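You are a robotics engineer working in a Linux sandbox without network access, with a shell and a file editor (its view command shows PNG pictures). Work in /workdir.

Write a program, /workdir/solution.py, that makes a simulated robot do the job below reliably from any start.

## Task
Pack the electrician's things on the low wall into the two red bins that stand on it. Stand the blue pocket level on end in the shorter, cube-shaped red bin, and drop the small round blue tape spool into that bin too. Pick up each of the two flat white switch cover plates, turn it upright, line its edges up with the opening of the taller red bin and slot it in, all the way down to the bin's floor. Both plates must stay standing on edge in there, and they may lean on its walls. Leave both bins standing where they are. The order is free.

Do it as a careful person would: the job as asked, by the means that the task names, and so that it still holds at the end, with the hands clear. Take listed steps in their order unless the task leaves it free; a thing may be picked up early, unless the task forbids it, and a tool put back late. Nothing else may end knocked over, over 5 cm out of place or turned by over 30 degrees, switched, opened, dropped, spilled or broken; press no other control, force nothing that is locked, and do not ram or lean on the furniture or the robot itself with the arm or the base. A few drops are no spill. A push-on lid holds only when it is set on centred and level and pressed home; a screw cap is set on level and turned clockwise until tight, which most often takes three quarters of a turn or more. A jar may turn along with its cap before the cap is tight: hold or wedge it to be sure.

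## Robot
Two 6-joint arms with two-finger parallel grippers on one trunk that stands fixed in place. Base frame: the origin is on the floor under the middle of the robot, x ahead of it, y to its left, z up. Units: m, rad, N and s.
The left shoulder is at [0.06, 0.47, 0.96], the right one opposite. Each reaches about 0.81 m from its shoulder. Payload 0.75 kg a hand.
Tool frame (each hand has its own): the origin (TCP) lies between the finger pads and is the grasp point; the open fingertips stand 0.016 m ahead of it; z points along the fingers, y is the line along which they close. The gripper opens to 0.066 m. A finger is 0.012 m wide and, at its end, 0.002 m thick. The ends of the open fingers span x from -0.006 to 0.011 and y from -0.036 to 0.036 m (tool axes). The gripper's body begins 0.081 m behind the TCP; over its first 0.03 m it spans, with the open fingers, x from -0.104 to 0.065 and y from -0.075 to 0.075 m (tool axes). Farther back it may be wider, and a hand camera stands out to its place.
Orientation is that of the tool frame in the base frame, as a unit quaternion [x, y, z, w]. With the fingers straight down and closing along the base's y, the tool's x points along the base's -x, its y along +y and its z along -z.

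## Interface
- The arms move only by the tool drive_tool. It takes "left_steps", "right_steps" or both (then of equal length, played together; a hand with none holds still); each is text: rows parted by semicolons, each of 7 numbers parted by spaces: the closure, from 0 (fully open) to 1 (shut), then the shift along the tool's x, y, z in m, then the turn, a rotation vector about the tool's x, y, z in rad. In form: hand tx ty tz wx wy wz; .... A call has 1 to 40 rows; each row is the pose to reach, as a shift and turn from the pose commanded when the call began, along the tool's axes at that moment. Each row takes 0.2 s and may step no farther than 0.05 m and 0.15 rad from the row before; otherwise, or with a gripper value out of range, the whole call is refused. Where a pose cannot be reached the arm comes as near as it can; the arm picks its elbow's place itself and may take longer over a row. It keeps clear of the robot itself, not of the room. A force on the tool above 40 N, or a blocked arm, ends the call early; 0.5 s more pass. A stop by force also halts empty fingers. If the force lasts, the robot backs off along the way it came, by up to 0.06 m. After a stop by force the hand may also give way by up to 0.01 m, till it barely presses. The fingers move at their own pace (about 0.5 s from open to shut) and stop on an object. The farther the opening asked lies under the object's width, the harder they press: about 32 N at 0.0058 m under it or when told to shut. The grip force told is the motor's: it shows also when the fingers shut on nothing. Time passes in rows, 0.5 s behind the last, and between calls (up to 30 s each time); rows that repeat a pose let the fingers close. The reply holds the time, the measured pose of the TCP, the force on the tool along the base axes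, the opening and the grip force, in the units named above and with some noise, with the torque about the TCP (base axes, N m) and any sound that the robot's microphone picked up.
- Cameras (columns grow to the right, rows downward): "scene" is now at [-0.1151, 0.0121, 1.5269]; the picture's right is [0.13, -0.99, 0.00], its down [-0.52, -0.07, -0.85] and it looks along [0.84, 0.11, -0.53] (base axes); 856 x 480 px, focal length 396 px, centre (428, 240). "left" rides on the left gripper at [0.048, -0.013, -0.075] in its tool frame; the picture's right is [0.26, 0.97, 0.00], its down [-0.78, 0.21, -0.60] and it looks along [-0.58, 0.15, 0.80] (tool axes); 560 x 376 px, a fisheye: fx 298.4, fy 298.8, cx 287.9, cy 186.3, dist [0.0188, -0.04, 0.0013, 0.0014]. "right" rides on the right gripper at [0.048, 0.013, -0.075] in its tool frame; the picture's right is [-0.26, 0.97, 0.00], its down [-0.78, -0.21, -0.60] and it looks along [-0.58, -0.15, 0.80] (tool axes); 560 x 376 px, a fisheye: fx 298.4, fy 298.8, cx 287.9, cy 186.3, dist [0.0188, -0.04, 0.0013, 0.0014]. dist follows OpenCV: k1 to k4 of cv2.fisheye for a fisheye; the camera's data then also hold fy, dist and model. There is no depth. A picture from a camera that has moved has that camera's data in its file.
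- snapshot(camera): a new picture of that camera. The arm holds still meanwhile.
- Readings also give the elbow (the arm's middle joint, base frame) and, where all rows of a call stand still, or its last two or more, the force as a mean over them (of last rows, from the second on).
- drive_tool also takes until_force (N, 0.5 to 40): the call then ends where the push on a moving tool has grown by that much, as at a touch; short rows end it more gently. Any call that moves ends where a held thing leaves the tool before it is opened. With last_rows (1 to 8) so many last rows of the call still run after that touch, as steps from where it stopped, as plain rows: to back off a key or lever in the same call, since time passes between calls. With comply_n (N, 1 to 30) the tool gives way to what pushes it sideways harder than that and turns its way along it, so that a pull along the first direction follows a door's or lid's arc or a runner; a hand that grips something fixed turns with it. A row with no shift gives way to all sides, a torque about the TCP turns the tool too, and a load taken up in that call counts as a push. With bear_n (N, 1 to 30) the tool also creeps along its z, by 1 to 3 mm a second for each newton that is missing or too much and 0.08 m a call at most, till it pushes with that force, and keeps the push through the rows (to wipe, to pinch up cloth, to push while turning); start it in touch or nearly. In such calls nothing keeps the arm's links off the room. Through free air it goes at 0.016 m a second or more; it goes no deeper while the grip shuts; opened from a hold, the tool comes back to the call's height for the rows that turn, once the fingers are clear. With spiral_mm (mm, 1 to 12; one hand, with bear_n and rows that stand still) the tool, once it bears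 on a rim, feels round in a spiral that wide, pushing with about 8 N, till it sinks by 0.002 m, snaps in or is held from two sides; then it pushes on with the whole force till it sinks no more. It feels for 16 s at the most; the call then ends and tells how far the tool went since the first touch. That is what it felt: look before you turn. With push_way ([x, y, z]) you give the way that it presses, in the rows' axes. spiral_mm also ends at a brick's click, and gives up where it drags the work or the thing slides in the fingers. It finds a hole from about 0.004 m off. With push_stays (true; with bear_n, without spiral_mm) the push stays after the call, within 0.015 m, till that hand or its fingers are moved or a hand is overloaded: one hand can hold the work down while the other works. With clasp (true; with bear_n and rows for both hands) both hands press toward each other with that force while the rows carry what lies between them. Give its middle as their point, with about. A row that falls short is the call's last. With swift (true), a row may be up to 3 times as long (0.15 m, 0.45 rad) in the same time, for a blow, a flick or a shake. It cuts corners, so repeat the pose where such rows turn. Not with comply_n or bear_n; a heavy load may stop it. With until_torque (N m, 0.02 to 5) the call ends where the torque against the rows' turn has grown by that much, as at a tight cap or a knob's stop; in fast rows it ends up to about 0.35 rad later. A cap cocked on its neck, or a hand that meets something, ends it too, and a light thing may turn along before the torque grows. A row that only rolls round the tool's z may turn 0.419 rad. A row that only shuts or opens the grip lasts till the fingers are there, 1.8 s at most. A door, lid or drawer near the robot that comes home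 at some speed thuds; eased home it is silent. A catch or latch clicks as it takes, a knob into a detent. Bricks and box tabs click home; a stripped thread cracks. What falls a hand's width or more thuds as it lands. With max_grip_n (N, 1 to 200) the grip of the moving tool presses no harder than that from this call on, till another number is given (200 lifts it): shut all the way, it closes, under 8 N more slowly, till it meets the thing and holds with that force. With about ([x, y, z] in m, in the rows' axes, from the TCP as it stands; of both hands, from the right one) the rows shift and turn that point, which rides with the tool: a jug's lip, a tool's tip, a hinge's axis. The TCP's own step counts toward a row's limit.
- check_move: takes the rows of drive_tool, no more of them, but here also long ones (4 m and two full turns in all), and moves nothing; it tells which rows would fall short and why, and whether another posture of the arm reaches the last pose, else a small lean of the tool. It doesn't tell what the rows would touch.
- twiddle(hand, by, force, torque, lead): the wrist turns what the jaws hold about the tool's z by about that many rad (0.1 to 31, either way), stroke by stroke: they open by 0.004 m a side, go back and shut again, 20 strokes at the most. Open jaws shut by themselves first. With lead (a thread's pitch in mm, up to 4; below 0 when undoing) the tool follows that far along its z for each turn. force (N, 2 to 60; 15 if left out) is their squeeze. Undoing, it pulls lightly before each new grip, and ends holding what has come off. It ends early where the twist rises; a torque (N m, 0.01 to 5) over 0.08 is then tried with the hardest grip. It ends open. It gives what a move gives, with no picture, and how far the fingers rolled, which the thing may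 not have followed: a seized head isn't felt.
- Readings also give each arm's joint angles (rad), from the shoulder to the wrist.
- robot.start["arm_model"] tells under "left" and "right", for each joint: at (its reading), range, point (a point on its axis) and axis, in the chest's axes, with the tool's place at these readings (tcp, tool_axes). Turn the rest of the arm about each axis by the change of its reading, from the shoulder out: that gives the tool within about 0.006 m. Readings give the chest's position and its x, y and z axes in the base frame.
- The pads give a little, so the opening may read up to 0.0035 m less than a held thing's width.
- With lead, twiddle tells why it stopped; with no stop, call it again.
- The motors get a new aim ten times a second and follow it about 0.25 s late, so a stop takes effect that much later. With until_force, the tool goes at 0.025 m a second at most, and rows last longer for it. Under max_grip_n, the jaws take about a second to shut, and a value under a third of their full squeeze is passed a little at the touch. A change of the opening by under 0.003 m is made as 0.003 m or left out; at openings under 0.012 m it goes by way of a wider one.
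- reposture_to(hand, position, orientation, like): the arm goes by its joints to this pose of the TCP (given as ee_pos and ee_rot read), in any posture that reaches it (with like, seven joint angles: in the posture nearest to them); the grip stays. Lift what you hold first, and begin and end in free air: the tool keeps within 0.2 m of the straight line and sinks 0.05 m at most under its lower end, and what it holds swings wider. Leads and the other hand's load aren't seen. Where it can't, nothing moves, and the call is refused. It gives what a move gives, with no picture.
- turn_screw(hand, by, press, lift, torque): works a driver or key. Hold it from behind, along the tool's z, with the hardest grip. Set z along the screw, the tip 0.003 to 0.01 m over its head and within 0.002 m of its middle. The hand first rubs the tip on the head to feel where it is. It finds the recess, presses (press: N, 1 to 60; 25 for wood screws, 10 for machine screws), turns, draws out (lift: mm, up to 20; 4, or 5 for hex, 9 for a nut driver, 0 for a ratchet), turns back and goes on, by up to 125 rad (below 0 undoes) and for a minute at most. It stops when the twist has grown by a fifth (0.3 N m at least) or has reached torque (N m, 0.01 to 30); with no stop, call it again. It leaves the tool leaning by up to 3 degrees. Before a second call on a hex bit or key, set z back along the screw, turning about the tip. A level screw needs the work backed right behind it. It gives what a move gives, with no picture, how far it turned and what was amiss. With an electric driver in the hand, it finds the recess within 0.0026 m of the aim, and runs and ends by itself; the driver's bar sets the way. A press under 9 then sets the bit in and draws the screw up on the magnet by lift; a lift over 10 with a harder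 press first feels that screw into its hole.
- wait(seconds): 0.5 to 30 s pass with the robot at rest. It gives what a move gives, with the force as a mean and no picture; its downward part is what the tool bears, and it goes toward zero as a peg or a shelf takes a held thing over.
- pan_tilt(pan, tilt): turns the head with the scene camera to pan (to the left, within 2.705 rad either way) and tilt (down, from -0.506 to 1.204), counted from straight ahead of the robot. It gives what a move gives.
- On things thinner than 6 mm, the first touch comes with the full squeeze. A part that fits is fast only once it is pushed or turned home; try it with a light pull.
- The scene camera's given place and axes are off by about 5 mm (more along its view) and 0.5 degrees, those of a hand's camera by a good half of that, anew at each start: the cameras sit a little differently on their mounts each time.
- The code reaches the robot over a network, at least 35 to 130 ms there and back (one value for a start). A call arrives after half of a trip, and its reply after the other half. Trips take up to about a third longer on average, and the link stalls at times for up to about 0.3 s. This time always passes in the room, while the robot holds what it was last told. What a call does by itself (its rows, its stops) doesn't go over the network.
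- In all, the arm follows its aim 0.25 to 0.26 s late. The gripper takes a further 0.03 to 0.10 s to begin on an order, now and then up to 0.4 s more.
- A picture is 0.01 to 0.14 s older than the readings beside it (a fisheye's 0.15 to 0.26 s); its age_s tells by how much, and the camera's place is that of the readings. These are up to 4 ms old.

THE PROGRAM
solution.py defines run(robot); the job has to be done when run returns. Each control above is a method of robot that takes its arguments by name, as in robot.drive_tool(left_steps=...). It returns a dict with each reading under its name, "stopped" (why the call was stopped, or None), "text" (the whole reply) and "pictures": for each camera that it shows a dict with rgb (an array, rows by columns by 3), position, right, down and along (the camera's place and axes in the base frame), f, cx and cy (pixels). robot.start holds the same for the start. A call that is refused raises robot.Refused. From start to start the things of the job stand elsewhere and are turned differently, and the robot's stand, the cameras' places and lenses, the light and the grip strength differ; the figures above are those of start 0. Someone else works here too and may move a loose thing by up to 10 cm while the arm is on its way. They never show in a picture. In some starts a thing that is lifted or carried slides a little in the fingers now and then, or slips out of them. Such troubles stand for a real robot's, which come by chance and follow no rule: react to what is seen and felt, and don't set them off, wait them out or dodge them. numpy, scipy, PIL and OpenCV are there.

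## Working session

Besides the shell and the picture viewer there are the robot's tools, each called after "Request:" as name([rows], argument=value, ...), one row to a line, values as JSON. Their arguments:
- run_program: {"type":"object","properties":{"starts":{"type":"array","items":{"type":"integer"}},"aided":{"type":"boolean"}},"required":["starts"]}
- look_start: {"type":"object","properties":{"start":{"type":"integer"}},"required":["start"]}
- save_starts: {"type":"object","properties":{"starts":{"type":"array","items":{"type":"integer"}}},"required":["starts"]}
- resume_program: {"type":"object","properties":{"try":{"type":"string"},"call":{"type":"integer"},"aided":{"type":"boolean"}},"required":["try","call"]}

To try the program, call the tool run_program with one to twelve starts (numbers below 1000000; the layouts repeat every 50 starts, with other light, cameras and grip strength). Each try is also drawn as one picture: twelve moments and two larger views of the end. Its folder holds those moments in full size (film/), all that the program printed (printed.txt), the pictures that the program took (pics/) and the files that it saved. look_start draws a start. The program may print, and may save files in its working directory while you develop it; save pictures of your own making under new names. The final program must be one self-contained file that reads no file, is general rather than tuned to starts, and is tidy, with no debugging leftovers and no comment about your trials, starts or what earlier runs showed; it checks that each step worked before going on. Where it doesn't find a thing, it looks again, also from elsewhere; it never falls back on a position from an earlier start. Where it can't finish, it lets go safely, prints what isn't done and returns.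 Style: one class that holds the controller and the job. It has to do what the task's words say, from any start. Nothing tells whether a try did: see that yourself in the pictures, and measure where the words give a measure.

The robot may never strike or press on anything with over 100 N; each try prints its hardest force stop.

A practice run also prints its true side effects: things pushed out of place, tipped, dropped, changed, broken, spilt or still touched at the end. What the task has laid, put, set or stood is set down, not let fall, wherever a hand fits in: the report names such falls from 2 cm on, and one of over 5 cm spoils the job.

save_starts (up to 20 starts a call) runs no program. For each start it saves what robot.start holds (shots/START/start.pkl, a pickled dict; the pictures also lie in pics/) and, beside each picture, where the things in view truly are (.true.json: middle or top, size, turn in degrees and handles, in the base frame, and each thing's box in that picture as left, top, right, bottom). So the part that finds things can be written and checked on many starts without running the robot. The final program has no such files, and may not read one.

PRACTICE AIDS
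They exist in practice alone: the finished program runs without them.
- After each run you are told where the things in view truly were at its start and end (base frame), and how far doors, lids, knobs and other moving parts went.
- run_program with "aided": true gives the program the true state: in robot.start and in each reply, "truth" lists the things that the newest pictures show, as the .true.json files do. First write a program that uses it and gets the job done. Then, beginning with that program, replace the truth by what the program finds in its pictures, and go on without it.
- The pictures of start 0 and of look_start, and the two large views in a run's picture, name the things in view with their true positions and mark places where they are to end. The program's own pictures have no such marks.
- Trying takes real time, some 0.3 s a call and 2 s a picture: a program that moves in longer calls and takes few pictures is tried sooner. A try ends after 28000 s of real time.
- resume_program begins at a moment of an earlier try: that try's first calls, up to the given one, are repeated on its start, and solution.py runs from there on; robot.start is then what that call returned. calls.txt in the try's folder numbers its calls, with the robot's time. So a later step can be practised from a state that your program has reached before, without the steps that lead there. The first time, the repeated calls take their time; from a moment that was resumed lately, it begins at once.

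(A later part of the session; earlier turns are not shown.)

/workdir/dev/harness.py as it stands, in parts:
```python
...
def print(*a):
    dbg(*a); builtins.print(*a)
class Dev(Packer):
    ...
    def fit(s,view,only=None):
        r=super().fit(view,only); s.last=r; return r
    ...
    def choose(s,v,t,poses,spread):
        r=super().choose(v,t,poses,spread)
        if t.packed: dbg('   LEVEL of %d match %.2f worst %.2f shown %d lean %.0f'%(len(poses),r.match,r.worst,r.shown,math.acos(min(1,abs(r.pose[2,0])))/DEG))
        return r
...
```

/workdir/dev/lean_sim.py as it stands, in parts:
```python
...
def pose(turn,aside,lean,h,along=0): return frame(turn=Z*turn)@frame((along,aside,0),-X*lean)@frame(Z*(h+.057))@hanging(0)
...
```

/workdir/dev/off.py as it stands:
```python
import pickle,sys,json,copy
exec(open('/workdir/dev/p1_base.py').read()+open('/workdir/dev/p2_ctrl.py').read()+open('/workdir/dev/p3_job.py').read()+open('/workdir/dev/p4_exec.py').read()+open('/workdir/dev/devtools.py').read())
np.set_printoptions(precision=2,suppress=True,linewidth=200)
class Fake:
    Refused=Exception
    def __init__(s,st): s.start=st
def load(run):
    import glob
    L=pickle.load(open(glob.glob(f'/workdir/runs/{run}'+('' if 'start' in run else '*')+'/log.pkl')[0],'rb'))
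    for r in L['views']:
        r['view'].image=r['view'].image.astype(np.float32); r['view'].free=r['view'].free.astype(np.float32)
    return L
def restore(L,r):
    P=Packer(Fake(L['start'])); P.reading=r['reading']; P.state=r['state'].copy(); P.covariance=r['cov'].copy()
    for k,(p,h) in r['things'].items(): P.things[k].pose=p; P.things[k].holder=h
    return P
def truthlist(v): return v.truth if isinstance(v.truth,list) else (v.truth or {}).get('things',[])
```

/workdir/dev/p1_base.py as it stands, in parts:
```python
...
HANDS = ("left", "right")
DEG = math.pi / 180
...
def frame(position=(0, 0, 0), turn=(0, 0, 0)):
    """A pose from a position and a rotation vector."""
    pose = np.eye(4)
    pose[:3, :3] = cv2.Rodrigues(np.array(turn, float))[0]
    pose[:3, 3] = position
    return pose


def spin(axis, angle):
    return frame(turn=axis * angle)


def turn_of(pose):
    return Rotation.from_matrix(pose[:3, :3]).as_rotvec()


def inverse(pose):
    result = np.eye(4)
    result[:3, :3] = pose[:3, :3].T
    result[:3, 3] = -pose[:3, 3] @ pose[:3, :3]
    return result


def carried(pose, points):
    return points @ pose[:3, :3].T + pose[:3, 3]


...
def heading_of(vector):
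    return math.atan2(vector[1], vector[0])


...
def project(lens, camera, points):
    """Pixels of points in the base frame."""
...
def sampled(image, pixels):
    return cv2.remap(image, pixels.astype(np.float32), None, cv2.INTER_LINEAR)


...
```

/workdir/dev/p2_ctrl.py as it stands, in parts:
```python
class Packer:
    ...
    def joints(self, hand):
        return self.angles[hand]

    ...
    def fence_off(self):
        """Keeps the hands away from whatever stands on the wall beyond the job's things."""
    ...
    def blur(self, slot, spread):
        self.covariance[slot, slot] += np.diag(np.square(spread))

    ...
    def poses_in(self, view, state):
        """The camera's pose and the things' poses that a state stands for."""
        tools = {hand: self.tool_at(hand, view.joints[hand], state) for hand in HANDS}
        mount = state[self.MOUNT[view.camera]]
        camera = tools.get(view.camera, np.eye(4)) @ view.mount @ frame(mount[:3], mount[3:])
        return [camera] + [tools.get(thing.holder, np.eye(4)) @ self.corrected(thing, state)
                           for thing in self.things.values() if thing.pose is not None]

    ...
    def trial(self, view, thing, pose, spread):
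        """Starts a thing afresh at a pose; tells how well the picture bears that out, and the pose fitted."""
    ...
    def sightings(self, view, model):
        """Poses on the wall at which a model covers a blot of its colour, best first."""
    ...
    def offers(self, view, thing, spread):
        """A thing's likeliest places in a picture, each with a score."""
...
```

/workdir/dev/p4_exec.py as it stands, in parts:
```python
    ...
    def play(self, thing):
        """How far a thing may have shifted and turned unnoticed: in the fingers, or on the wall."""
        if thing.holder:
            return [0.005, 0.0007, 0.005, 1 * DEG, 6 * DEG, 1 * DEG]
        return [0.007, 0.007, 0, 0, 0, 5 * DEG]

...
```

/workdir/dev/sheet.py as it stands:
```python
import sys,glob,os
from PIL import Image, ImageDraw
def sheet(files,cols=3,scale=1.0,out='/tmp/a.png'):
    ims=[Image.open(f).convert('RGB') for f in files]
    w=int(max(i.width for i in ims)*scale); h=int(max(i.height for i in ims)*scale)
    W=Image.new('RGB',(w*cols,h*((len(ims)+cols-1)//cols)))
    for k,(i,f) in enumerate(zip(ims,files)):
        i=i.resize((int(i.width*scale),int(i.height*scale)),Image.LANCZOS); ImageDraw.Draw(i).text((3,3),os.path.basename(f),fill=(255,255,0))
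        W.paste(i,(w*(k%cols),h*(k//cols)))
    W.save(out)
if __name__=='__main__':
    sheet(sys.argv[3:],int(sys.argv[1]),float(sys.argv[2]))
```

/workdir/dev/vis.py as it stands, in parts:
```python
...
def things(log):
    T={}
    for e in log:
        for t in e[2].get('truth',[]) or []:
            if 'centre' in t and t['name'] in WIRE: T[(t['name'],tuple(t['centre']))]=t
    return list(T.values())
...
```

View /tmp/a.png

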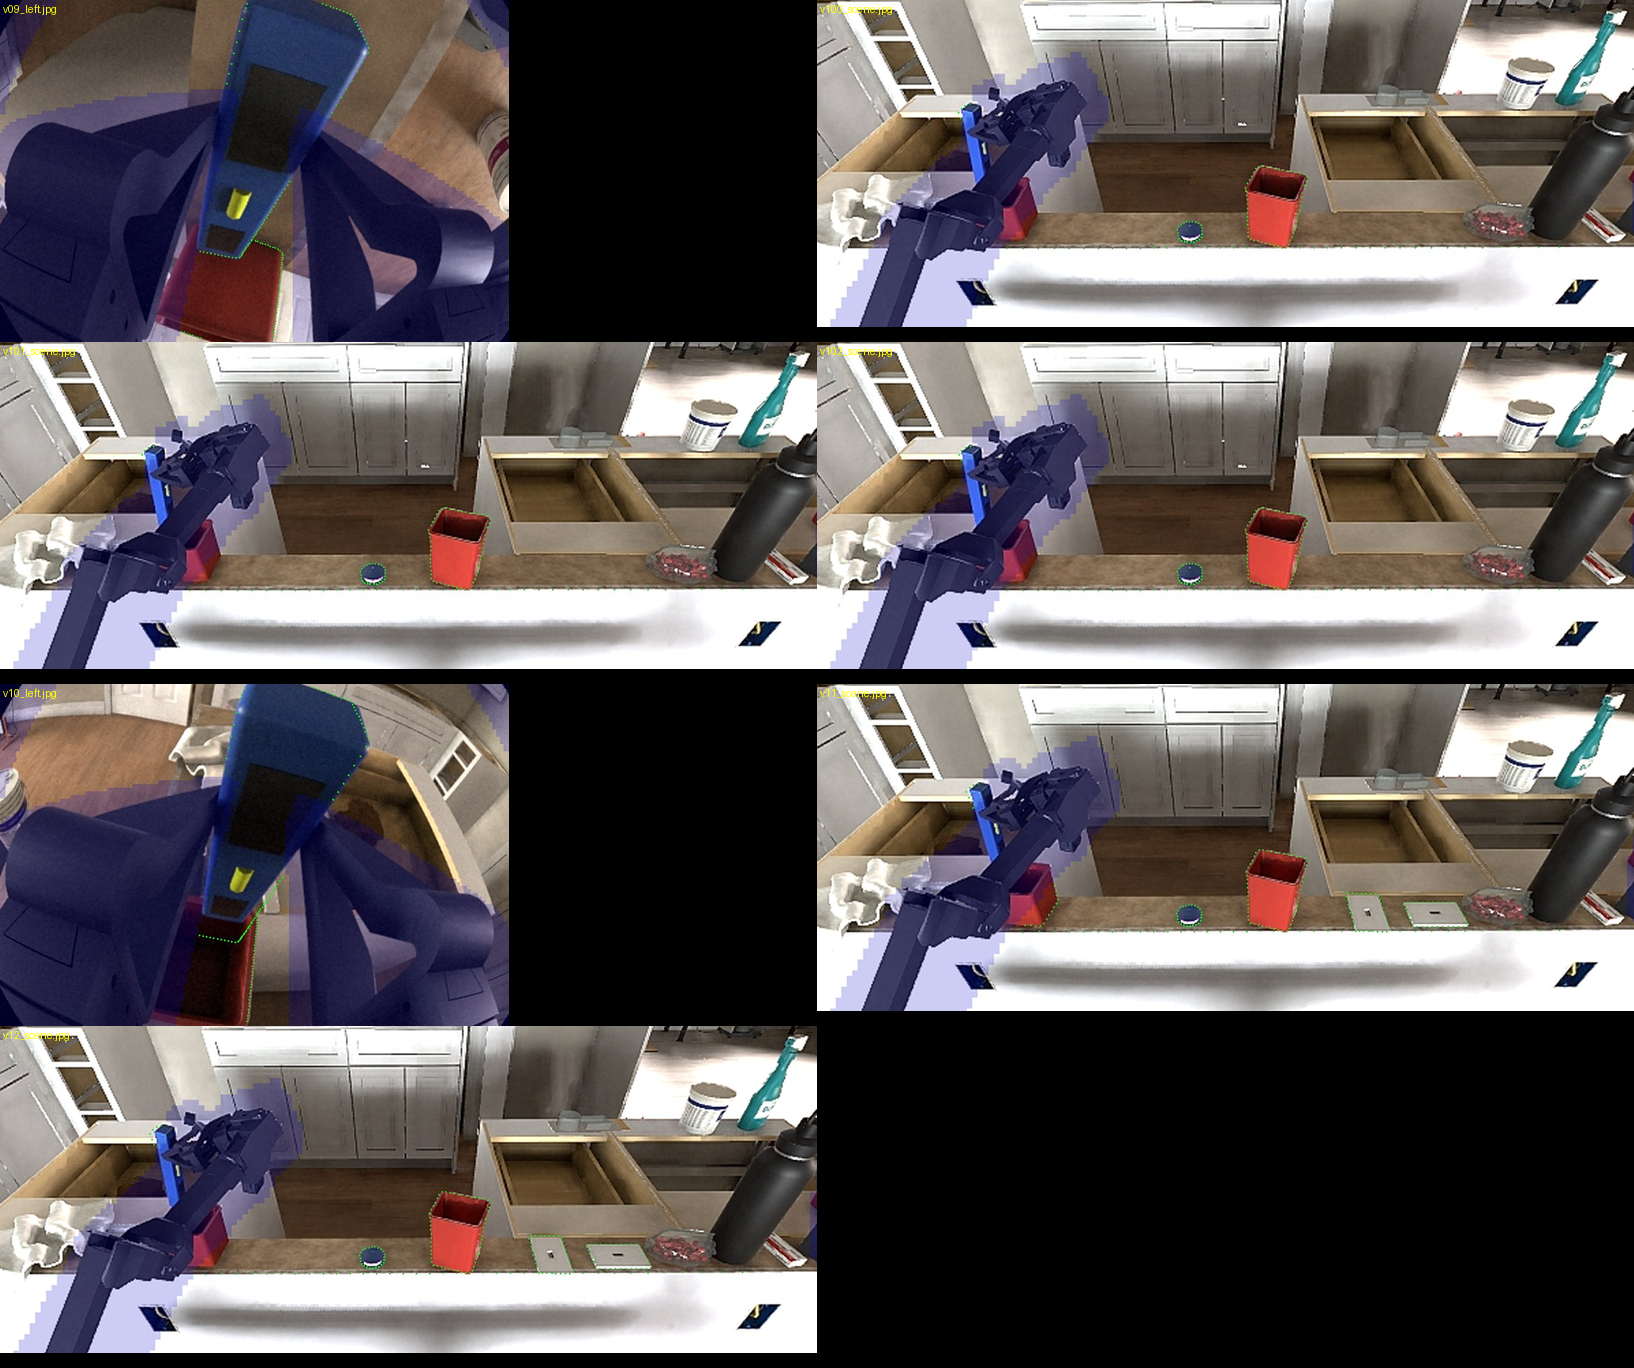

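```bash
cd /workdir/dev; cat > t26.py <<'EOF'
exec(open('off.py').read())
import glob
np.set_printoptions(precision=1,suppress=True,linewidth=200)
for run in sorted(glob.glob('../runs/02[01]*')):
    run=run.split('/')[-1]; L=load(run); out=[]
    for r in L['views']:
        v=r['view']
        for name,(p,h) in r['things'].items():
            if h and name!='spool' and v.n<100 and not (run.endswith('6') and 12<v.n and name=='level'):
                P=restore(L,r); P.angles=v.joints; t=P.things[name]
                for k,x in r['extra'].items(): P.things[k].packed=x['packed']; P.things[k].inside=x['inside']
                P.blur(t.slot,np.multiply(P.play(t),.2)); seen=P.fit(v).report[name]
                if seen.shown<13: continue
                s='%s%d%s %.2f/%.2f/%d'%(name[0],v.n,v.camera[0],seen.match,seen.worst,seen.shown)
                if seen.worst<.7:
                    g=[p]+[p@frame(X*s_) for s_ in(-.015,.015,-.035,.035)]+[spin(Y,a*DEG)@p for a in(-15,15,-32,32)]
                    b=P.choose(v,t,g,P.play(t)); d=b.pose@inverse(p)
                    s+='->%.2f/%.2f/%d %s %s'%(b.match,b.worst,b.shown,d[:3,3]*1e3,turn_of(d)/DEG); out.append(s)
    print(run[4:],'; '.join(out))
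EOF
python3 t26.py
```

```text
start1 l10l 0.85/0.68/79->0.89/0.73/77 [1.2 0.5 0.3] [-0.2 -0.5 -0.2]; l12l 0.87/0.69/78->0.88/0.69/78 [0.2 0.3 0.5] [-0.1 -0.6 -0.2]; l13l 0.84/0.67/60->0.86/0.68/58 [0.4 0.  0.3] [ 0.  -0.2  0. ]; s41r 0.42/0.52/50->0.94/0.87/46 [-1.3  0.1  3.4] [1.9 9.7 0.6]; f62r 0.50/0.58/53->0.95/0.91/49 [-0.7  0.   2.9] [ 1.9 11.2  0.5]
start3 
start10 s59s 0.68/0.51/18->0.73/0.60/18 [ 0.9 -0.  -0.4] [ 0.  -0.1 -0. ]
start11 f78s 0.58/0.39/16->0.58/0.39/16 [-0.1  0.  -0.3] [-0.1  0.5  0.1]
start12 l10l 0.71/0.29/74->0.85/0.67/106 [-8.1 -0.6  4.2] [0.2 3.3 0. ]; l11l 0.57/0.13/106->0.83/0.67/108 [-13.3   0.1   4.3] [-0.2  0.3 -0.5]; l12l 0.83/0.66/108->0.83/0.66/108 [ 0.3  0.1 -0.4] [-0.1  0.1  0.1]; l14l 0.83/0.67/107->0.99/0.99/42 [-30.5   1.   14.2] [-0.6  2.4 -1. ]; l15l 0.76/0.64/97->0.77/0.65/95 [-0.  -0.1 -0.2] [ 0.1 -0.2 -0. ]
start13 l10l 0.84/0.48/90->0.87/0.73/105 [-4.   0.1  0.3] [-0.4  1.  -0.3]; l12l 0.84/0.49/88->0.87/0.75/100 [-3.5 -0.   1.4] [-0.3 -0.1 -0. ]; l13l 0.78/0.40/52->0.85/0.74/64 [-3.9 -0.1  0.6] [ 0.  -0.2  0.1]
start2 l10l 0.84/0.64/93->0.85/0.75/111 [-3.9  0.4  1.1] [-0.3  1.1 -0.2]; l12l 0.85/0.67/97->0.86/0.75/116 [-4.3  0.4  0.6] [-0.3  0.2 -0.1]; l13l 0.84/0.63/67->0.86/0.77/83 [-4.7  0.2  1.8] [0.  0.1 0.1]
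start5 
start6 l10l 0.55/0.46/65->0.95/0.92/86 [-0.6  0.2  0.9] [-0.4  7.5 -0.1]
start7 l14l 0.66/0.23/86->0.89/0.75/100 [-3.4  0.7  2.2] [-0.5  0.8 -0.6]; l17l 0.85/0.69/81->0.85/0.68/80 [ 0.3 -0.   0.2] [-0.   0.5 -0.1]; f76r 0.64/0.69/45->0.97/0.94/40 [-4.4 -3.9 25.6] [4.4 2.1 0.4]
start8 
start9 
```

```bash
cd /workdir/dev; R=../runs; python3 sheet.py 3 0.62 $R/020_start1/v38* $R/020_start1/v40* $R/020_start1/v41* $R/021_start7/v73* $R/021_start7/v75* $R/021_start7/v76* $R/021_start12/v09* $R/021_start12/v10* $R/021_start12/v12*; grep -E "v3[6-9]|v4[012]|PLAN tall" $R/020_start1/debug.txt | cut -c1-220;  grep -E "v7[2-7]|PLAN tall" $R/021_start7/debug.txt | cut -c1-220; grep -E "v09|v1[0-5]" $R/021_start12/debug.txt | cut -c1-200
```

```text
 v36 c166 scene sur 1 wall 0.99/32; tall 0.79/59 (4,3,0,-1°); cube 0.71/45 (4,6,1,-0°); leve 0.86/24 (5,7,-0,72°); firs 0.81/27 (4,2,-0,0°); seco 0.95/23 (4,2,-0,-0°);
 v37 c170 scene sur 1 wall 0.99/34; tall 0.80/59 (3,3,0,-1°); cube 0.72/45 (4,6,1,-0°); leve 0.87/24 (5,7,-0,76°); firs 0.85/29 (4,1,-0,-0°); seco 0.96/25 (5,1,-1,1°);
  PLAN tall bin 0.2s ('cl 0.0029', array([ 0.51,  0.33,  0.92,  0.01,  1.5 , -1.45]), (array([ 3.142e+00, -2.000e-03, -1.400e-01]), 0.016, 16))
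 v38 c178 right sur 2 wall 0.99/13; tall 0.89/87 (3,3,0,-1°); seco 0.99/59 (4,3,0,-1°);
 v39 c180 scene sur 1 wall 1.00/41; tall 0.85/53 (3,3,0,-1°); cube 0.71/45 (4,6,1,-1°); leve 0.87/24 (5,7,-0,79°); firs 0.90/34 (3,1,-0,-0°); seco 0.97/25 (3,3,1,-0°);
 v40 c184 right sur 0 tall 0.98/96 (3,3,0,-1°); seco 0.98/59 (3,2,0,-1°);
 v41 c188 right sur 2 tall 0.96/85 (3,3,0,-1°); seco 0.52/50 (3,3,0,0°);
 v42 c196 right sur 3 tall 0.91/137 (4,2,0,-1°); cube 0.95/19 (4,6,1,-1°); firs 0.98/40 (3,2,-0,-0°);
   TRUTH v42 [('switch c', (0.551, -0.196, 0.932), -157.0), ('tall par', (0.573, -0.187, 0.939), 114.0)]
  PLAN tall bin 1.0s ('cl 0.0051', array([ 0.52,  0.17,  1.21, -0.02,  1.22, -1.42]), (array([ 3.142e+00,  2.000e-03, -1.400e-01]), 0.016, 24))
  PLAN tall bin 0.2s ('cl 0.0052', array([0.49, 0.31, 0.97, 0.22, 1.41, 1.93]), (array([0.   , 0.002, 0.087]), 0.011, 16))
 v72 c287 scene sur 0 wall 0.99/29; tall 0.85/61 (1,1,0,0°); cube 0.71/46 (2,4,0,1°); leve 0.79/26 (4,5,-0,57°); firs 0.98/11 (2,1,0,1°);
  PLAN tall bin 0.4s ('cl 0.0051', array([0.48, 0.33, 0.95, 0.23, 1.41, 1.92]), (array([ 0.   , -0.004,  0.087]), 0.006, 16))
 v73 c294 right sur 1 wall 0.99/6; tall 0.88/67 (2,1,0,0°); firs 1.00/45 (2,1,1,0°);
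 v74 c296 scene sur 1 wall 0.99/42; tall 0.84/51 (2,1,0,0°); cube 0.70/46 (2,4,0,1°); leve 0.80/26 (4,5,-0,58°); firs 0.95/29 (3,0,1,-0°);
 v75 c300 right sur 1 wall 0.99/5; tall 0.98/81 (2,1,0,0°); firs 1.00/45 (2,1,0,0°);
 v76 c304 right sur 2 tall 0.97/68 (2,1,0,0°); firs 0.69/45 (1,1,1,2°);
 v77 c312 right sur 0 tall 0.92/137 (3,1,0,0°);
   TRUTH v77 [('switch c', (0.531, -0.176, 0.931), -172.0), ('switch c', (0.538, -0.179, 0.931), 8.0), ('tall par', (0.551, -0.171, 0.939), -82.0)]
 v09 c31 left sur 1 cube 0.97/24 (-11,-2,0,-1°); leve 0.92/73 (-11,-3,0,-1°);
   RECONSIDER v10 level 0.71/0.29/74 True moved 9 mm 3°
 v10 c39 left sur 7 cube 0.95/37 (-11,-1,0,-1°); leve 0.65/106 (-8,-0,-0,6°);
   RECONSIDER v11 level 0.57/0.13/106 True moved 14 mm 1°
 v11 c48 left sur 6 cube 0.96/50 (-9,1,0,-1°); leve 0.66/108 (-8,0,-12,52°);
 v12 c51 left sur 0 cube 0.99/49 (-9,1,0,-1°); leve 0.66/108 (-7,0,-11,-24°);
 v13 c53 scene sur 1 wall 0.92/44; tall 0.79/56; cube 0.92/32 (-9,1,0,-1°); leve 0.35/8 (-7,1,-10,-57°); spoo 0.49/24 (-9,-2,0,0°); firs 0.94/25 (-11,-3,-0,-0°); seco 0.61/33 (-10,-3,-0,-0°);
 v14 c57 left sur 1 cube 0.99/36 (-9,1,0,-0°); leve 0.67/107 (-7,1,-11,77°);
 v15 c60 left sur 1 cube 0.98/35 (-9,1,0,-0°); leve 0.64/97 (-8,1,-11,59°);
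```

View /tmp/a.png

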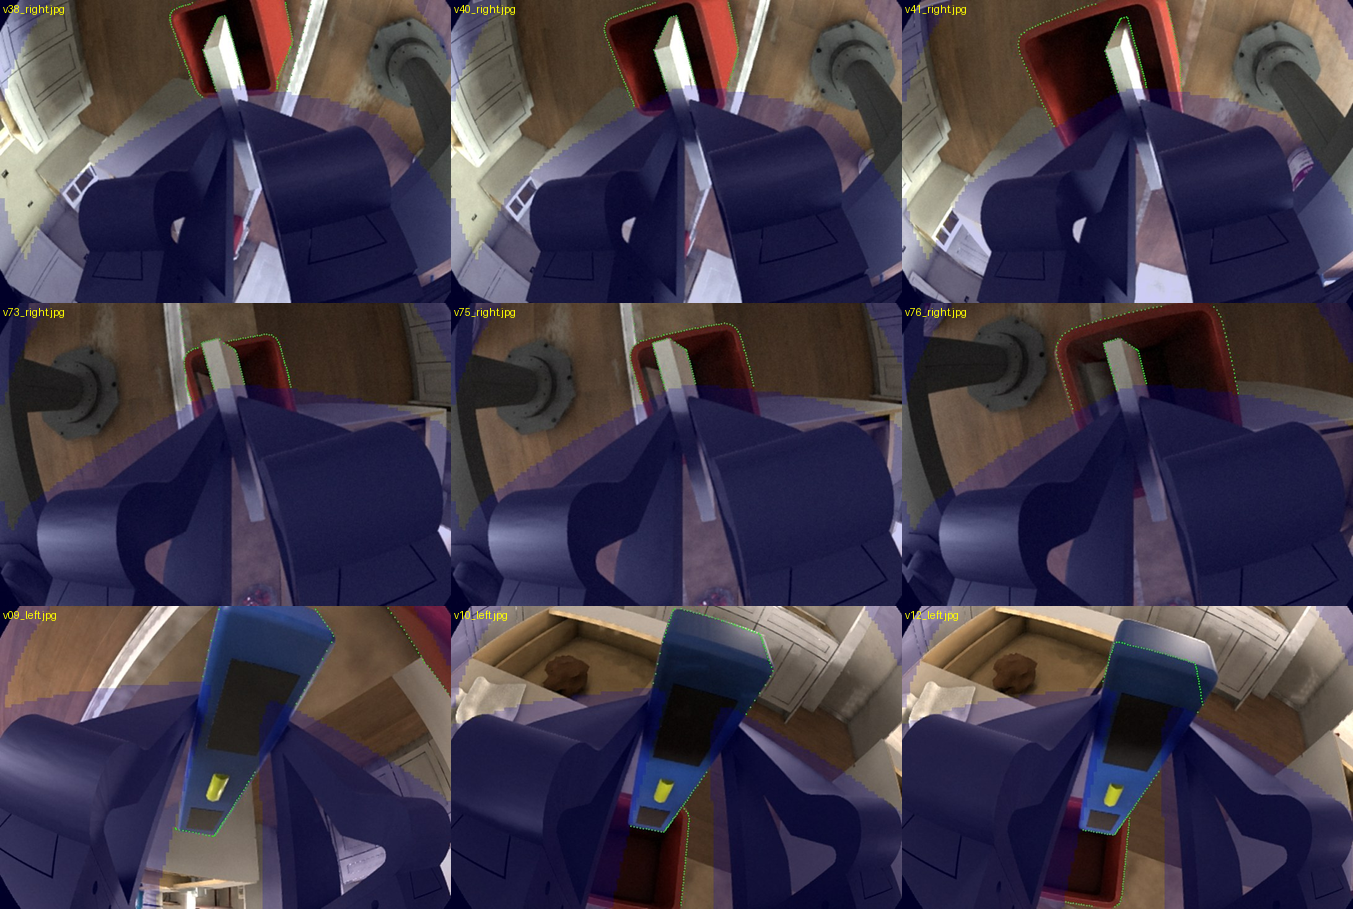

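```bash
cd /workdir/dev; R=../runs; sed -n '/v23/,/v39/p' $R/021_start10/debug.txt | sed 's/wall [^;]*;//; s/cube [^;]*;//; s/leve [^;]*;//' | cut -c1-170;  python3 sheet.py 3 0.6 $R/021_start10/v2[6-9]* $R/021_start10/v3[01]*
```

```text
 v23 c106 right sur 2  tall 0.95/101 (8,3,1,-1°); firs 0.94/92 (8,3,-0,-0°); seco 0.71/105 (8,3,-0,0°);
 v24 c109 right sur 2 tall 0.74/100 (7,3,1,-1°); firs 0.85/72 (8,2,-0,-0°); seco 0.96/98 (8,3,-0,0°);
  PLAN second plate 0.3s ('cl 0.0103', array([0.29, 0.64, 1.03, 0.01, 1.48, 2.4 ]), '')
 v25 c112 right sur 10 firs 0.95/60 (7,2,-0,-0°); seco 0.92/126 (7,2,-0,0°);
 v26 c115 right sur 1 firs 0.95/63 (7,2,-0,-0°); seco 0.85/117 (7,2,-0,0°);
 v27 c118 right sur 2 firs 0.99/64 (7,2,-0,-0°); seco 0.83/113 (6,2,-0,0°);
 v28 c122 right sur 2 firs 0.96/64 (7,2,-0,-0°); seco 0.91/126 (7,2,-0,-0°);
  PLAN second plate 0.0s ('cl 0.0071', array([ 0.9 ,  0.74,  1.67, -1.4 ,  1.71,  0.82]), '')
   c123 gap 0.036 -> 0.0359
   RECONSIDER v29 second plate 0.39/0.18/48 True moved 8 mm 1°
 v29 c129 right sur 10  tall 0.98/32 (5,3,1,0°); firs 0.65/53 (7,1,-0,0°); seco 0.80/38 (19,-2,-0,-1°);
  PLAN second plate 0.0s None
Setback: the right hand finds no way to reach the second plate
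 v30 c135 scene sur 5  tall 0.77/65;   firs 0.92/38 (7,1,-0,0°);
 v31 c138 scene sur 7  tall 0.78/64;   firs 0.92/37 (6,-1,-0,0°);
 v32 c141 scene sur 10  tall 0.84/66;   firs 0.89/38 (6,-3,-0,0°);
 v33 c144 scene sur 5  tall 0.77/65;   firs 0.92/38 (6,-3,-0,0°);
 v34 c147 left sur 3   
 v35 c150 left sur 6  tall 0.97/36 (6,-0,1,-0°);
 v36 c154 left sur 2 tall 0.99/35 (6,-0,1,-0°); 
 v37 c159 right sur 3  tall 0.96/63 (6,-0,1,-0°); firs 0.89/90 (6,-2,-0,-0°); seco 0.96/59 (6,-1,-0,-0°);
  PLAN second plate 0.0s ('cl 0.0065', array([ 0.91,  0.73,  1.69, -1.41,  1.7 ,  0.84]), '')
   RECONSIDER v38 second plate 0.46/0.22/50 True moved 7 mm 1°
 v38 c165 right sur 3  tall 0.98/31 (6,-0,1,-0°); firs 0.70/48 (6,-2,-0,-0°); seco 0.73/41 (19,-6,-0,-0°);
  PLAN second plate 0.0s None
Setback: the right hand finds no way to reach the second plate
 v39 c171 scene sur 0  tall 0.86/65;   firs 0.91/38 (6,-3,-0,-0°);
```

View /tmp/a.png

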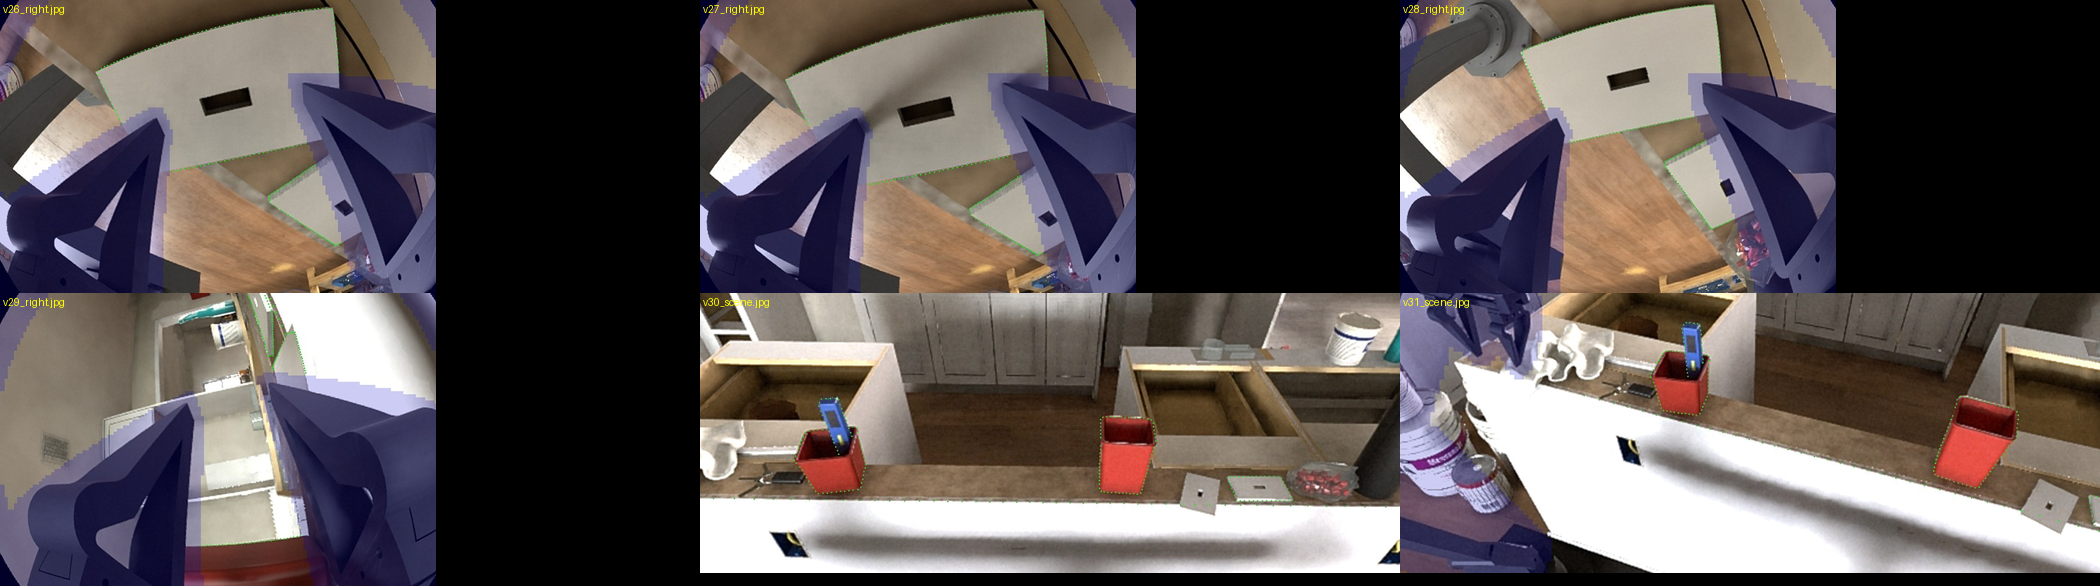

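```bash
cd /workdir/dev; cat >> off.py <<'EOF'
def at(run,n):
    L=run if isinstance(run,dict) else load(run); r=[r for r in L['views'] if r['n']==n][0]; P=restore(L,r); v=r['view']; P.angles=v.joints
    for k,x in r.get('extra',{}).items(): P.things[k].packed=x['packed']; P.things[k].inside=x['inside']; P.things[k].stand=x['stand']
    for h in HANDS: P.arms[h].goal=v.joints[h]
    P.fence_off()
    return P,v
EOF
cat > t27.py <<'EOF'
exec(open('off.py').read())
np.set_printoptions(precision=3,suppress=True,linewidth=200)
P,v=at('021_start10',30); t=P.plates[1]; old=t.pose
print([k['centre'] for k in truthlist(v) if 'plate' in k['name']],old[:3,3])
print(P.fit(v).report[t.name].worst)
cam=P.poses_in(v,P.state)[0]
for p in P.plates: print(sampled(v.image,project(v.lens,cam,carried(p.pose,np.array([[.03,0,0],[-.03,0,0]])))[None]))
print(sampled(v.image,project(v.lens,cam,np.array([[.512,-.3,.8],[.512,-.3,.85]]))[None]))
S=P.sightings(v,t.model)
for s,p in S[:40:3]: print('%.2f'%s,p[:3,3],heading_of(p[:3,0])/DEG)
for s,p in P.offers(v,t,[0.007, 0.005, 0, 0, 0, 5 * DEG]): print('offer %.2f'%s,p[:3,3],heading_of(p[:3,0])/DEG)
r=P.trial(v,t,old,[0.007, 0.005, 0, 0, 0, 5 * DEG]); print(r.score,r.match,r.worst,r.pose[:3,3])
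EOF
python3 t27.py;  R=../runs; sed -n '/v29/,/v33/p' $R/021_start8/debug.txt | sed 's/wall [^;]*;//; s/cube [^;]*;//; s/leve [^;]*;//' | cut -c1-170; sed -n '/v19/,/v26/p' $R/021_start9/debug.txt | sed 's/wall [^;]*;//; s/firs [^;]*;//; s/seco [^;]*;//' | cut -c1-170
```

```text
[[0.54, -0.317, 0.875], [0.56, -0.447, 0.875]] [ 0.559 -0.319  0.875]
0.14964134095278284
[[[137.808 132.71  125.938]
  [131.297 125.349 117.879]]]
[[[132.93  126.881 121.422]
  [125.981 120.211 113.844]]]
[[[210.713 207.438 212.523]
  [248.189 247.456 253.067]]]
0.59 [ 0.566 -0.444  0.875] 90.0
offer 1.33 [ 0.566 -0.446  0.875] 90.49615455291868
0.6135124720862135 0.7784786684477015 0.6128456033906059 [ 0.552 -0.317  0.875]
 v29 c126 right sur 1 firs 0.98/67 (-4,5,-0,0°); seco 0.99/115 (-5,5,-0,0°);
 v30 c129 right sur 1 firs 0.98/46 (-4,5,-0,0°); seco 0.95/114 (-4,5,-0,0°);
 v31 c133 right sur 0 firs 0.93/95 (-4,5,-0,0°); seco 0.99/123 (-5,5,-0,-1°);
  PLAN second plate 0.0s ('cl 0.0138', array([ 0.35,  0.48,  2.34, -0.52, -1.27,  1.7 ]), '')
   c134 gap 0.036 -> 0.0361
   RECONSIDER v32 second plate 0.60/0.38/84 False moved 0 mm 0°
Setback: the second plate isn't where it was
 v33 c148 scene sur 6  tall 0.66/64;   firs 0.90/38 (-5,4,-0,0°); seco 0.60/39 (-2,4,-0,-1°);
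 v19 c83 left sur 3  tall 0.88/78 (6,2,1,1°); spoo 0.97/101 (6,2,0,0°);
  PLAN cube bin 0.9s ('cl 0.0060', array([ 0.27,  0.34,  1.35, -0.51,  1.18,  1.08]), '')
   ROUTE [(552, -27, 914), (558, 86, 958), (564, 200, 976), (569, 314, 990), (575, 427, 1002)]
 v20 c89 left sur 6 cube 0.55/57 (4,5,1,1°); leve 0.52/41 (5,5,-0,-35°); spoo 0.79/101 (2,2,2,0°);
   RECONSIDER v21 cube bin 0.74/0.34/51 False moved 0 mm 0°
Setback: the cube bin isn't where it was
 v22 c97 scene sur 0  tall 0.82/57; cube 0.94/35 (6,5,1,1°); leve 0.93/6 (5,5,-0,-56°);  
  PLAN cube bin 0.7s ('cl 0.0060', array([ 0.22,  0.28,  1.44, -0.41,  1.04,  0.79]), '')
   ROUTE [(576, 427, 1003), (576, 427, 1002), (576, 427, 1002), (576, 427, 1002), (576, 428, 1002)]
 v23 c103 left sur 9 cube 0.71/59 (5,6,1,4°); leve 0.60/60 (5,6,-0,-14°); spoo 0.74/101 (2,2,3,0°);
 v24 c107 left sur 2 cube 0.65/56 (5,7,1,4°); leve 0.19/71 (6,6,-0,-14°); spoo 0.73/101 (1,2,3,0°);
   release left at [0.575  0.429  0.9862] err [-0.5 -0.2  2.7] 0.4° F [3.0, -1.3, 5.5] gap 0.0406
   c109 gap 0.060 -> 0.0596
   c111 gap 0.066 -> 0.0656
   RECONSIDER v25 cube bin 0.32/0.10/117 True moved 4 mm 3°
 v25 c116 left sur 7 cube 0.76/116 (5,5,1,1°); leve 0.91/85 (5,6,-0,-10°);
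   TRUTH v25 [('pocket l', (0.612, 0.451, 0.961), -151.0), ('thread t', (0.574, 0.427, 0.882), -145.0), ('parts bi', (0.582, 0.431, 0.919), 82.0)]
   LEVEL of 1 match 0.96 worst 0.95 shown 82 lean 1
   SPOOL blue 0.130
 v26 c121 right sur 9  tall 0.85/99 (5,2,0,0°);  
```

```bash
cd /workdir/dev; R=../runs; python3 sheet.py 2 0.9 $R/021_start9/v20* $R/021_start9/v23* $R/021_start9/v24* $R/021_start9/v25*; cat > t28.py <<'EOF'
exec(open('off.py').read())
import glob
np.set_printoptions(precision=0,suppress=True,linewidth=200)
for run in sorted(glob.glob('../runs/02[01]*')+glob.glob('../runs/015*')):
    run=run.split('/')[-1]; L=load(run); out=[]
    for r in L['views']:
        v=r['view']
        if v.camera!='scene' or v.n<4: continue
        try: P,v=at(L,v.n)
        except Exception: continue
        cam=P.poses_in(v,P.state)[0]
        for p in P.plates:
            if p.pose is not None and not p.holder and p.pose[2,3]<.88:
                px=project(v.lens,cam,carried(p.pose,np.array([[.03,0,0],[-.03,0,0],[0,.02,0],[0,-.02,0]])))[None]
                if sampled(v.free,px).min()>.99: out.append(np.median(sampled(v.image,px).sum(-1)))
        px=project(v.lens,cam,np.array([[P.wall.pose[0,3],-.3,.85]]))[None]; face=sampled(v.image,px).sum()
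    if out: print(run,np.percentile(out,[0,50,100]),round(face))
EOF
python3 t28.py
```

```text
015_start0 [357. 429. 453.] 708
015_start1 [330. 385. 411.] 718
015_start14 [387. 416. 420.] 688
015_start3 [393. 431. 450.] 642
015_start4 [390. 413. 432.] 657
015_start5 [416. 417. 422.] 656
020_start1 [319. 364. 396.] 712
020_start3 [392. 409. 445.] 624
021_start10 [368. 386. 403.] 798
021_start11 [285. 373. 402.] 735
021_start12 [393. 431. 439.] 625
021_start13 [296. 423. 438.] 812
021_start2 [428. 436. 444.] 592
021_start5 [412. 412. 418.] 655
021_start6 [296. 392. 411.] 782
021_start7 [373. 432. 469.] 631
021_start8 [349. 406. 418.] 699
021_start9 [325. 388. 412.] 669
```

View /tmp/a.png

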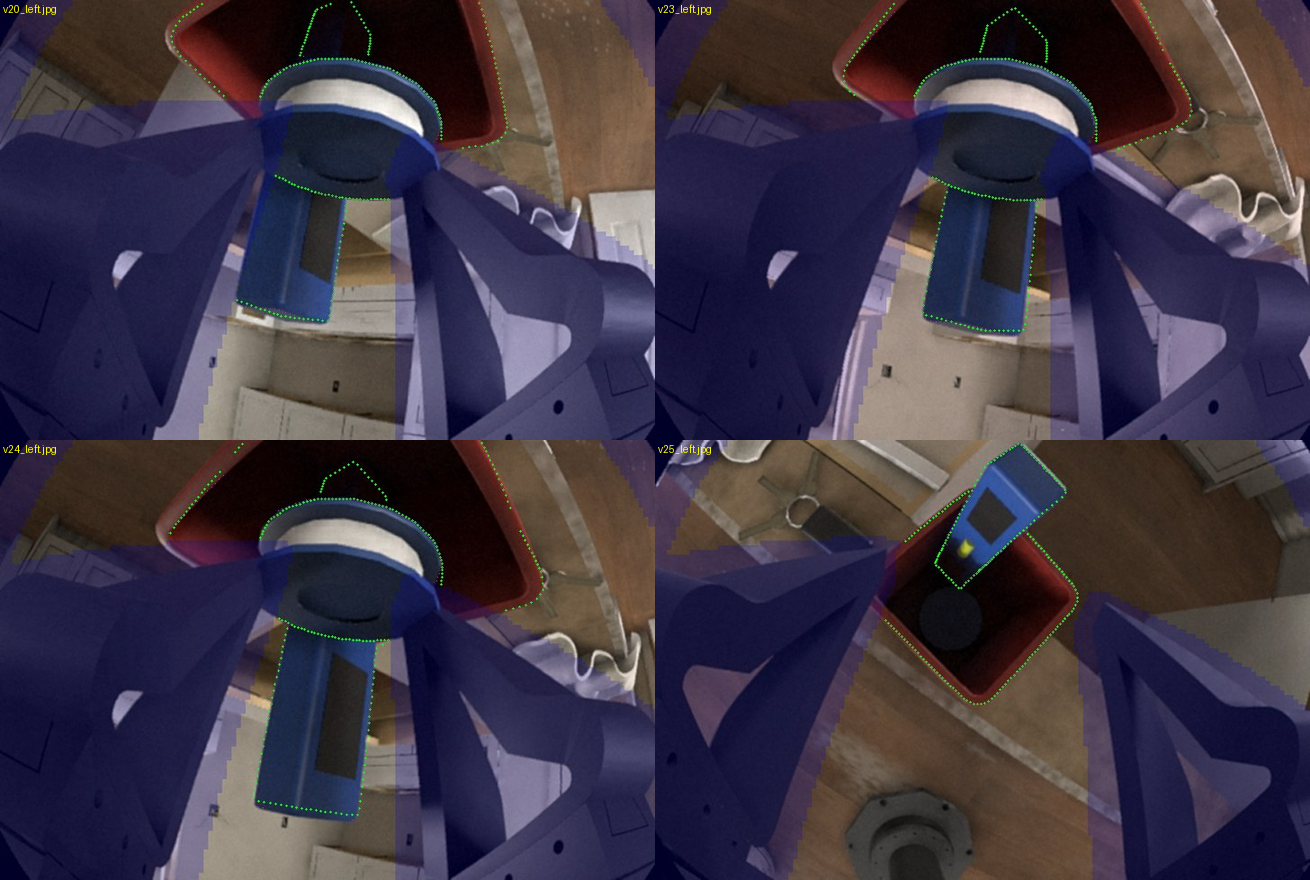

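```bash
cd /workdir/dev; cat lean_sim.py lean3.py t13.py
```

```text
exec(open('/workdir/dev/off.py').read())
import mujoco
def make(mu,tc=0.008):
    walls=''
    for ax,half in ((0,.049),(1,.044)):
        for s in (-1,1):
            tilt=math.atan(.005/.131); c=half-.003-.0025+.005
            if ax==0: walls+=f'<geom type="box" size=".005 .06 .07" pos="{s*c} 0 .0655" euler="0 {s*tilt} 0"/>'
            else: walls+=f'<geom type="box" size=".06 .005 .07" pos="0 {s*c} .0655" euler="{-s*tilt} 0 0"/>'
    pl=''.join(f'<body pos="{k} 1 0.003"><freejoint/><geom type="box" size=".057 .035 .00275" mass=".025"/></body>' for k in range(2))
    m=mujoco.MjModel.from_xml_string(f'<mujoco><compiler angle="radian"/><option timestep="0.002" cone="elliptic" impratio="10"/><default><geom friction="{mu} .005 .0001" solref="{tc} 1"/></default><worldbody><geom type="plane" size="3 3 1"/>{walls}{pl}</worldbody></mujoco>')
    return m,mujoco.MjData(m)
def pose(turn,aside,lean,h,along=0): return frame(turn=Z*turn)@frame((along,aside,0),-X*lean)@frame(Z*(h+.057))@hanging(0)
def setp(d,k,T):
    q=Rotation.from_matrix(T[:3,:3]).as_quat(); d.qpos[7*k:7*k+7]=[*T[:3,3],q[3],*q[:3]]; d.qvel[6*k:6*k+6]=0
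def result(d,k):
    R=d.xmat[k+1].reshape(3,3); return math.degrees(math.asin(abs(R[2,2]))), d.xpos[k+1].copy(), R
def drop(m,d,k,T,t=1.2):
    setp(d,k,T); mujoco.mj_step(m,d,int(t/.002)); return result(d,k)
if __name__=='__main__':
    cases=[(0,-6,8,16,'21/17'),(0,-12,12,19,'slid'),(12,-6,8,8.6,'slid'),(0,-6,8,7.7,'21/17'),(24,0,8,25,'13'),(24,-6,12,38,'13/25')]
    rng=np.random.default_rng(0)
    for tc in (.004,.01,.02):
      for mu in (.15,.2,.25,.3,.35,.4,.5):
        m,d=make(mu,tc); out=[]
        for sk,a,l,h,exp in cases:
            r=[]
            for n in range(5):
                mujoco.mj_resetData(m,d); e=rng.normal(size=3)*(n>0)
                lean,p,R=drop(m,d,0,pose((sk+e[0])*DEG,(a+e[1])*1e-3,(l+.5*e[2])*DEG,h*1e-3)); r.append('%2.0f'%lean)
            out.append(' '.join(r))
        print(tc,mu,' | '.join(out))
    print([c[4] for c in cases])
exec(open('lean_sim.py').read().split("if __name__")[0])
rng=np.random.default_rng(0)
m,d=make(.195,.01)
def trial(sk,a,l,h,sk2,a2,l2,h2,n=24):
    r=[]
    for _ in range(n):
        mujoco.mj_resetData(m,d); e=rng.normal(size=10)
        drop(m,d,0,pose((sk+1.5*e[0])*DEG,(a+1.2*e[1])*1e-3,(l+.7*e[2])*DEG,max(.5,h+e[3])*1e-3,e[4]*1e-3),1.2)
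        drop(m,d,1,pose((sk2+1.5*e[5])*DEG,(a2+1.2*e[6])*1e-3,(l2+.7*e[7])*DEG,max(.5,h2+e[8])*1e-3,e[9]*1e-3),1.5)
        r.append([result(d,0)[0],result(d,1)[0]])
    r=np.array(r); return '%3.0f%% %2.0f %2.0f'%(100*np.mean(r.max(1)>28),*np.median(r,0))
if __name__=='__main__':
  for a in (-2,0,2,4,6):
    print('aligned first',a,'same side, second -8,-10,-12,-14:',' | '.join(trial(0,a,8,10,0,a-s,8,3) for s in (8,10,12,14)),' V:',' | '.join(trial(0,a,8,10,0,a-s,-6,3) for s in (9,12)))
  for sk in (42,47,52,57):
    for a in (-3,0,3):
      print('diag',sk,a,' | '.join(trial(sk,a,8,20,sk,a-s,8,10) for s in (8,10,12,14)),' V:',' | '.join(trial(sk,a,8,20,sk,a-s,-6,10) for s in (9,12)))
exec(open('off.py').read())
import os
def layout(s):
    st=pickle.load(open(f'../shots/{s}/start.pkl','rb')); P=Packer(Fake(st)); T={}
    for c in ('scene','left','right'):
        for k in json.load(open(f'../shots/{s}/pics/000_{c}.true.json'))['things']:
            if 'yaw' in k and 'centre' in k: T[(k['name'],round(k['centre'][1],3))]=k
    P.put(P.wall,frame((.512,0,WALL_TOP)),[0]*6)
    for n,t in P.things.items():
        if n=='wall': continue
        c=sorted([k for (m,_),k in T.items() if m==TRUE_NAME[n]],key=lambda k:-k['centre'][1])
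        if n=='second plate': c=c[1:]
        if c: k=c[0]; t.pose=frame((*k['centre'][:2],WALL_TOP+t.model.size[2]/2),Z*k['yaw']*DEG)
    if P.cube.pose is None:
        keys=[k for (m,_),k in T.items() if m=='key bunch']; y=keys[0]['centre'][1]-.137 if keys else max(.42,P.level.pose[1,3]+.15)
        P.cube.pose=frame((.57,y,WALL_TOP+.0475),Z*s*.3)
    if P.tall.pose is None: P.tall.pose=frame((.57,-.14,WALL_TOP+.0675))
    P.fence_off(); return P
if __name__=='__main__':
  for s in map(int,sys.argv[2:]):
    P=layout(s); print('== start',s,'rel yaw %.0f'%(wrapped(heading_of(P.tall.pose[:3,0])-heading_of(P.toward('right',P.tall.pose)),math.pi)/DEG))
    if 'l' in sys.argv[1]:
        t0=time.time(); p=P.plan_level('left'); t1=time.time()
        if not p: print('  NO LEVEL'); continue
        g=inverse(p.hold); st=P.plan_standing('left',g)
        print('  level %.1fs up %.3f tilt %.0f cam %+.1f cl %.3f q'%(t1-t0,-carried(p.hold,FINGERTIP)[0],math.degrees(math.asin(p.hold[0,2])),p.hold[0,0],p.clearance),p.q,'stand cl %.3f'%st.clearance,st.q)
        P.level.pose=P.cube.pose@st.path[-1]; P.level.packed=True
        t0=time.time(); p=P.plan_spool('left',P.spool.pose)
        if not p:
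            p=P.plan_spool('right',P.spool.pose); print('  RELAY',p and (p.clearance,p.q)); continue
        P.spool.pose=inverse(p.hold); P.spool.holder='left'; d=P.plan_drop('left')
        print('  spool %.1fs tilt %.0f cl %.3f'%(time.time()-t0,math.degrees(math.acos(-p.hold[2,2]*.99999)),p.clearance),p.q,'drop',d and ('%.3f'%d.clearance,d.path[-1][:3,3]*1e3,round(math.degrees(math.acos(-d.poses[-1][2,2]*.99999))),d.q))
    if 'p' in sys.argv[1]:
      for pl in P.plates:
        t0=time.time(); holds=[(a*.00002,P.plate_hold(a)) for a in (0,15,30,45,60,75)]
        p=P.plan_slotting('right',pl,holds); t1=time.time()
        print('  slot %.1fs D %.3f'%(t1-t0,np.linalg.norm((P.tall.pose[:3,3]-P.arms['right'].shoulder)[:2])),p and 'skew %.0f aside %.0f lean %.0f drop %.0f tip %d cl %.1f'%(wrapped(p.stand[0],math.pi)/DEG,p.stand[1]*1e3*np.sign(p.stand[2]),p.stand[2]/DEG,p.choice[1]*1e3,p.choice[2],p.clearance*1e3),end='')
        if not p: break
        if 's' in sys.argv[1]:
          for n in range(8):
            k=P.plan_pickup('right',pl,pl.pose,p.hold)
            if k: print('    pickup cl %.4f'%k.clearance,k.q); break
            t0=time.time(); d=P.plan_sliding('right',pl,p.hold)
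            if not d: print('    NO SLIDE'); break
            print('    slide %.1fs'%(time.time()-t0),pl.pose[:2,3]*1e3,round(heading_of(pl.pose[:3,0])/DEG),'->',d.finish[:2,3]*1e3,round(heading_of(d.finish[:3,0])/DEG),'n',len(d.poses)-1,'sweep %.4f hand %.4f gap %.3f tilt %.0f'%(d.sweep,d.stroke.clearance,d.stroke.gap,math.degrees(math.acos(-d.stroke.hold[2,2]*.99999))))
            pl.pose=d.finish
        turn,aside,lean=p.stand; pl.pose=None
        rest=np.sign(lean)*math.asin(((.0375 if abs(math.sin(turn))<.1 else .02)-aside*np.sign(lean))/.114); print('      rest %.0f hold %.0f'%(rest/DEG,heading_of(p.hold[:3,2])/DEG))
        pl.pose=P.tall.pose@P.slotted(turn,aside,rest); pl.packed=True
```

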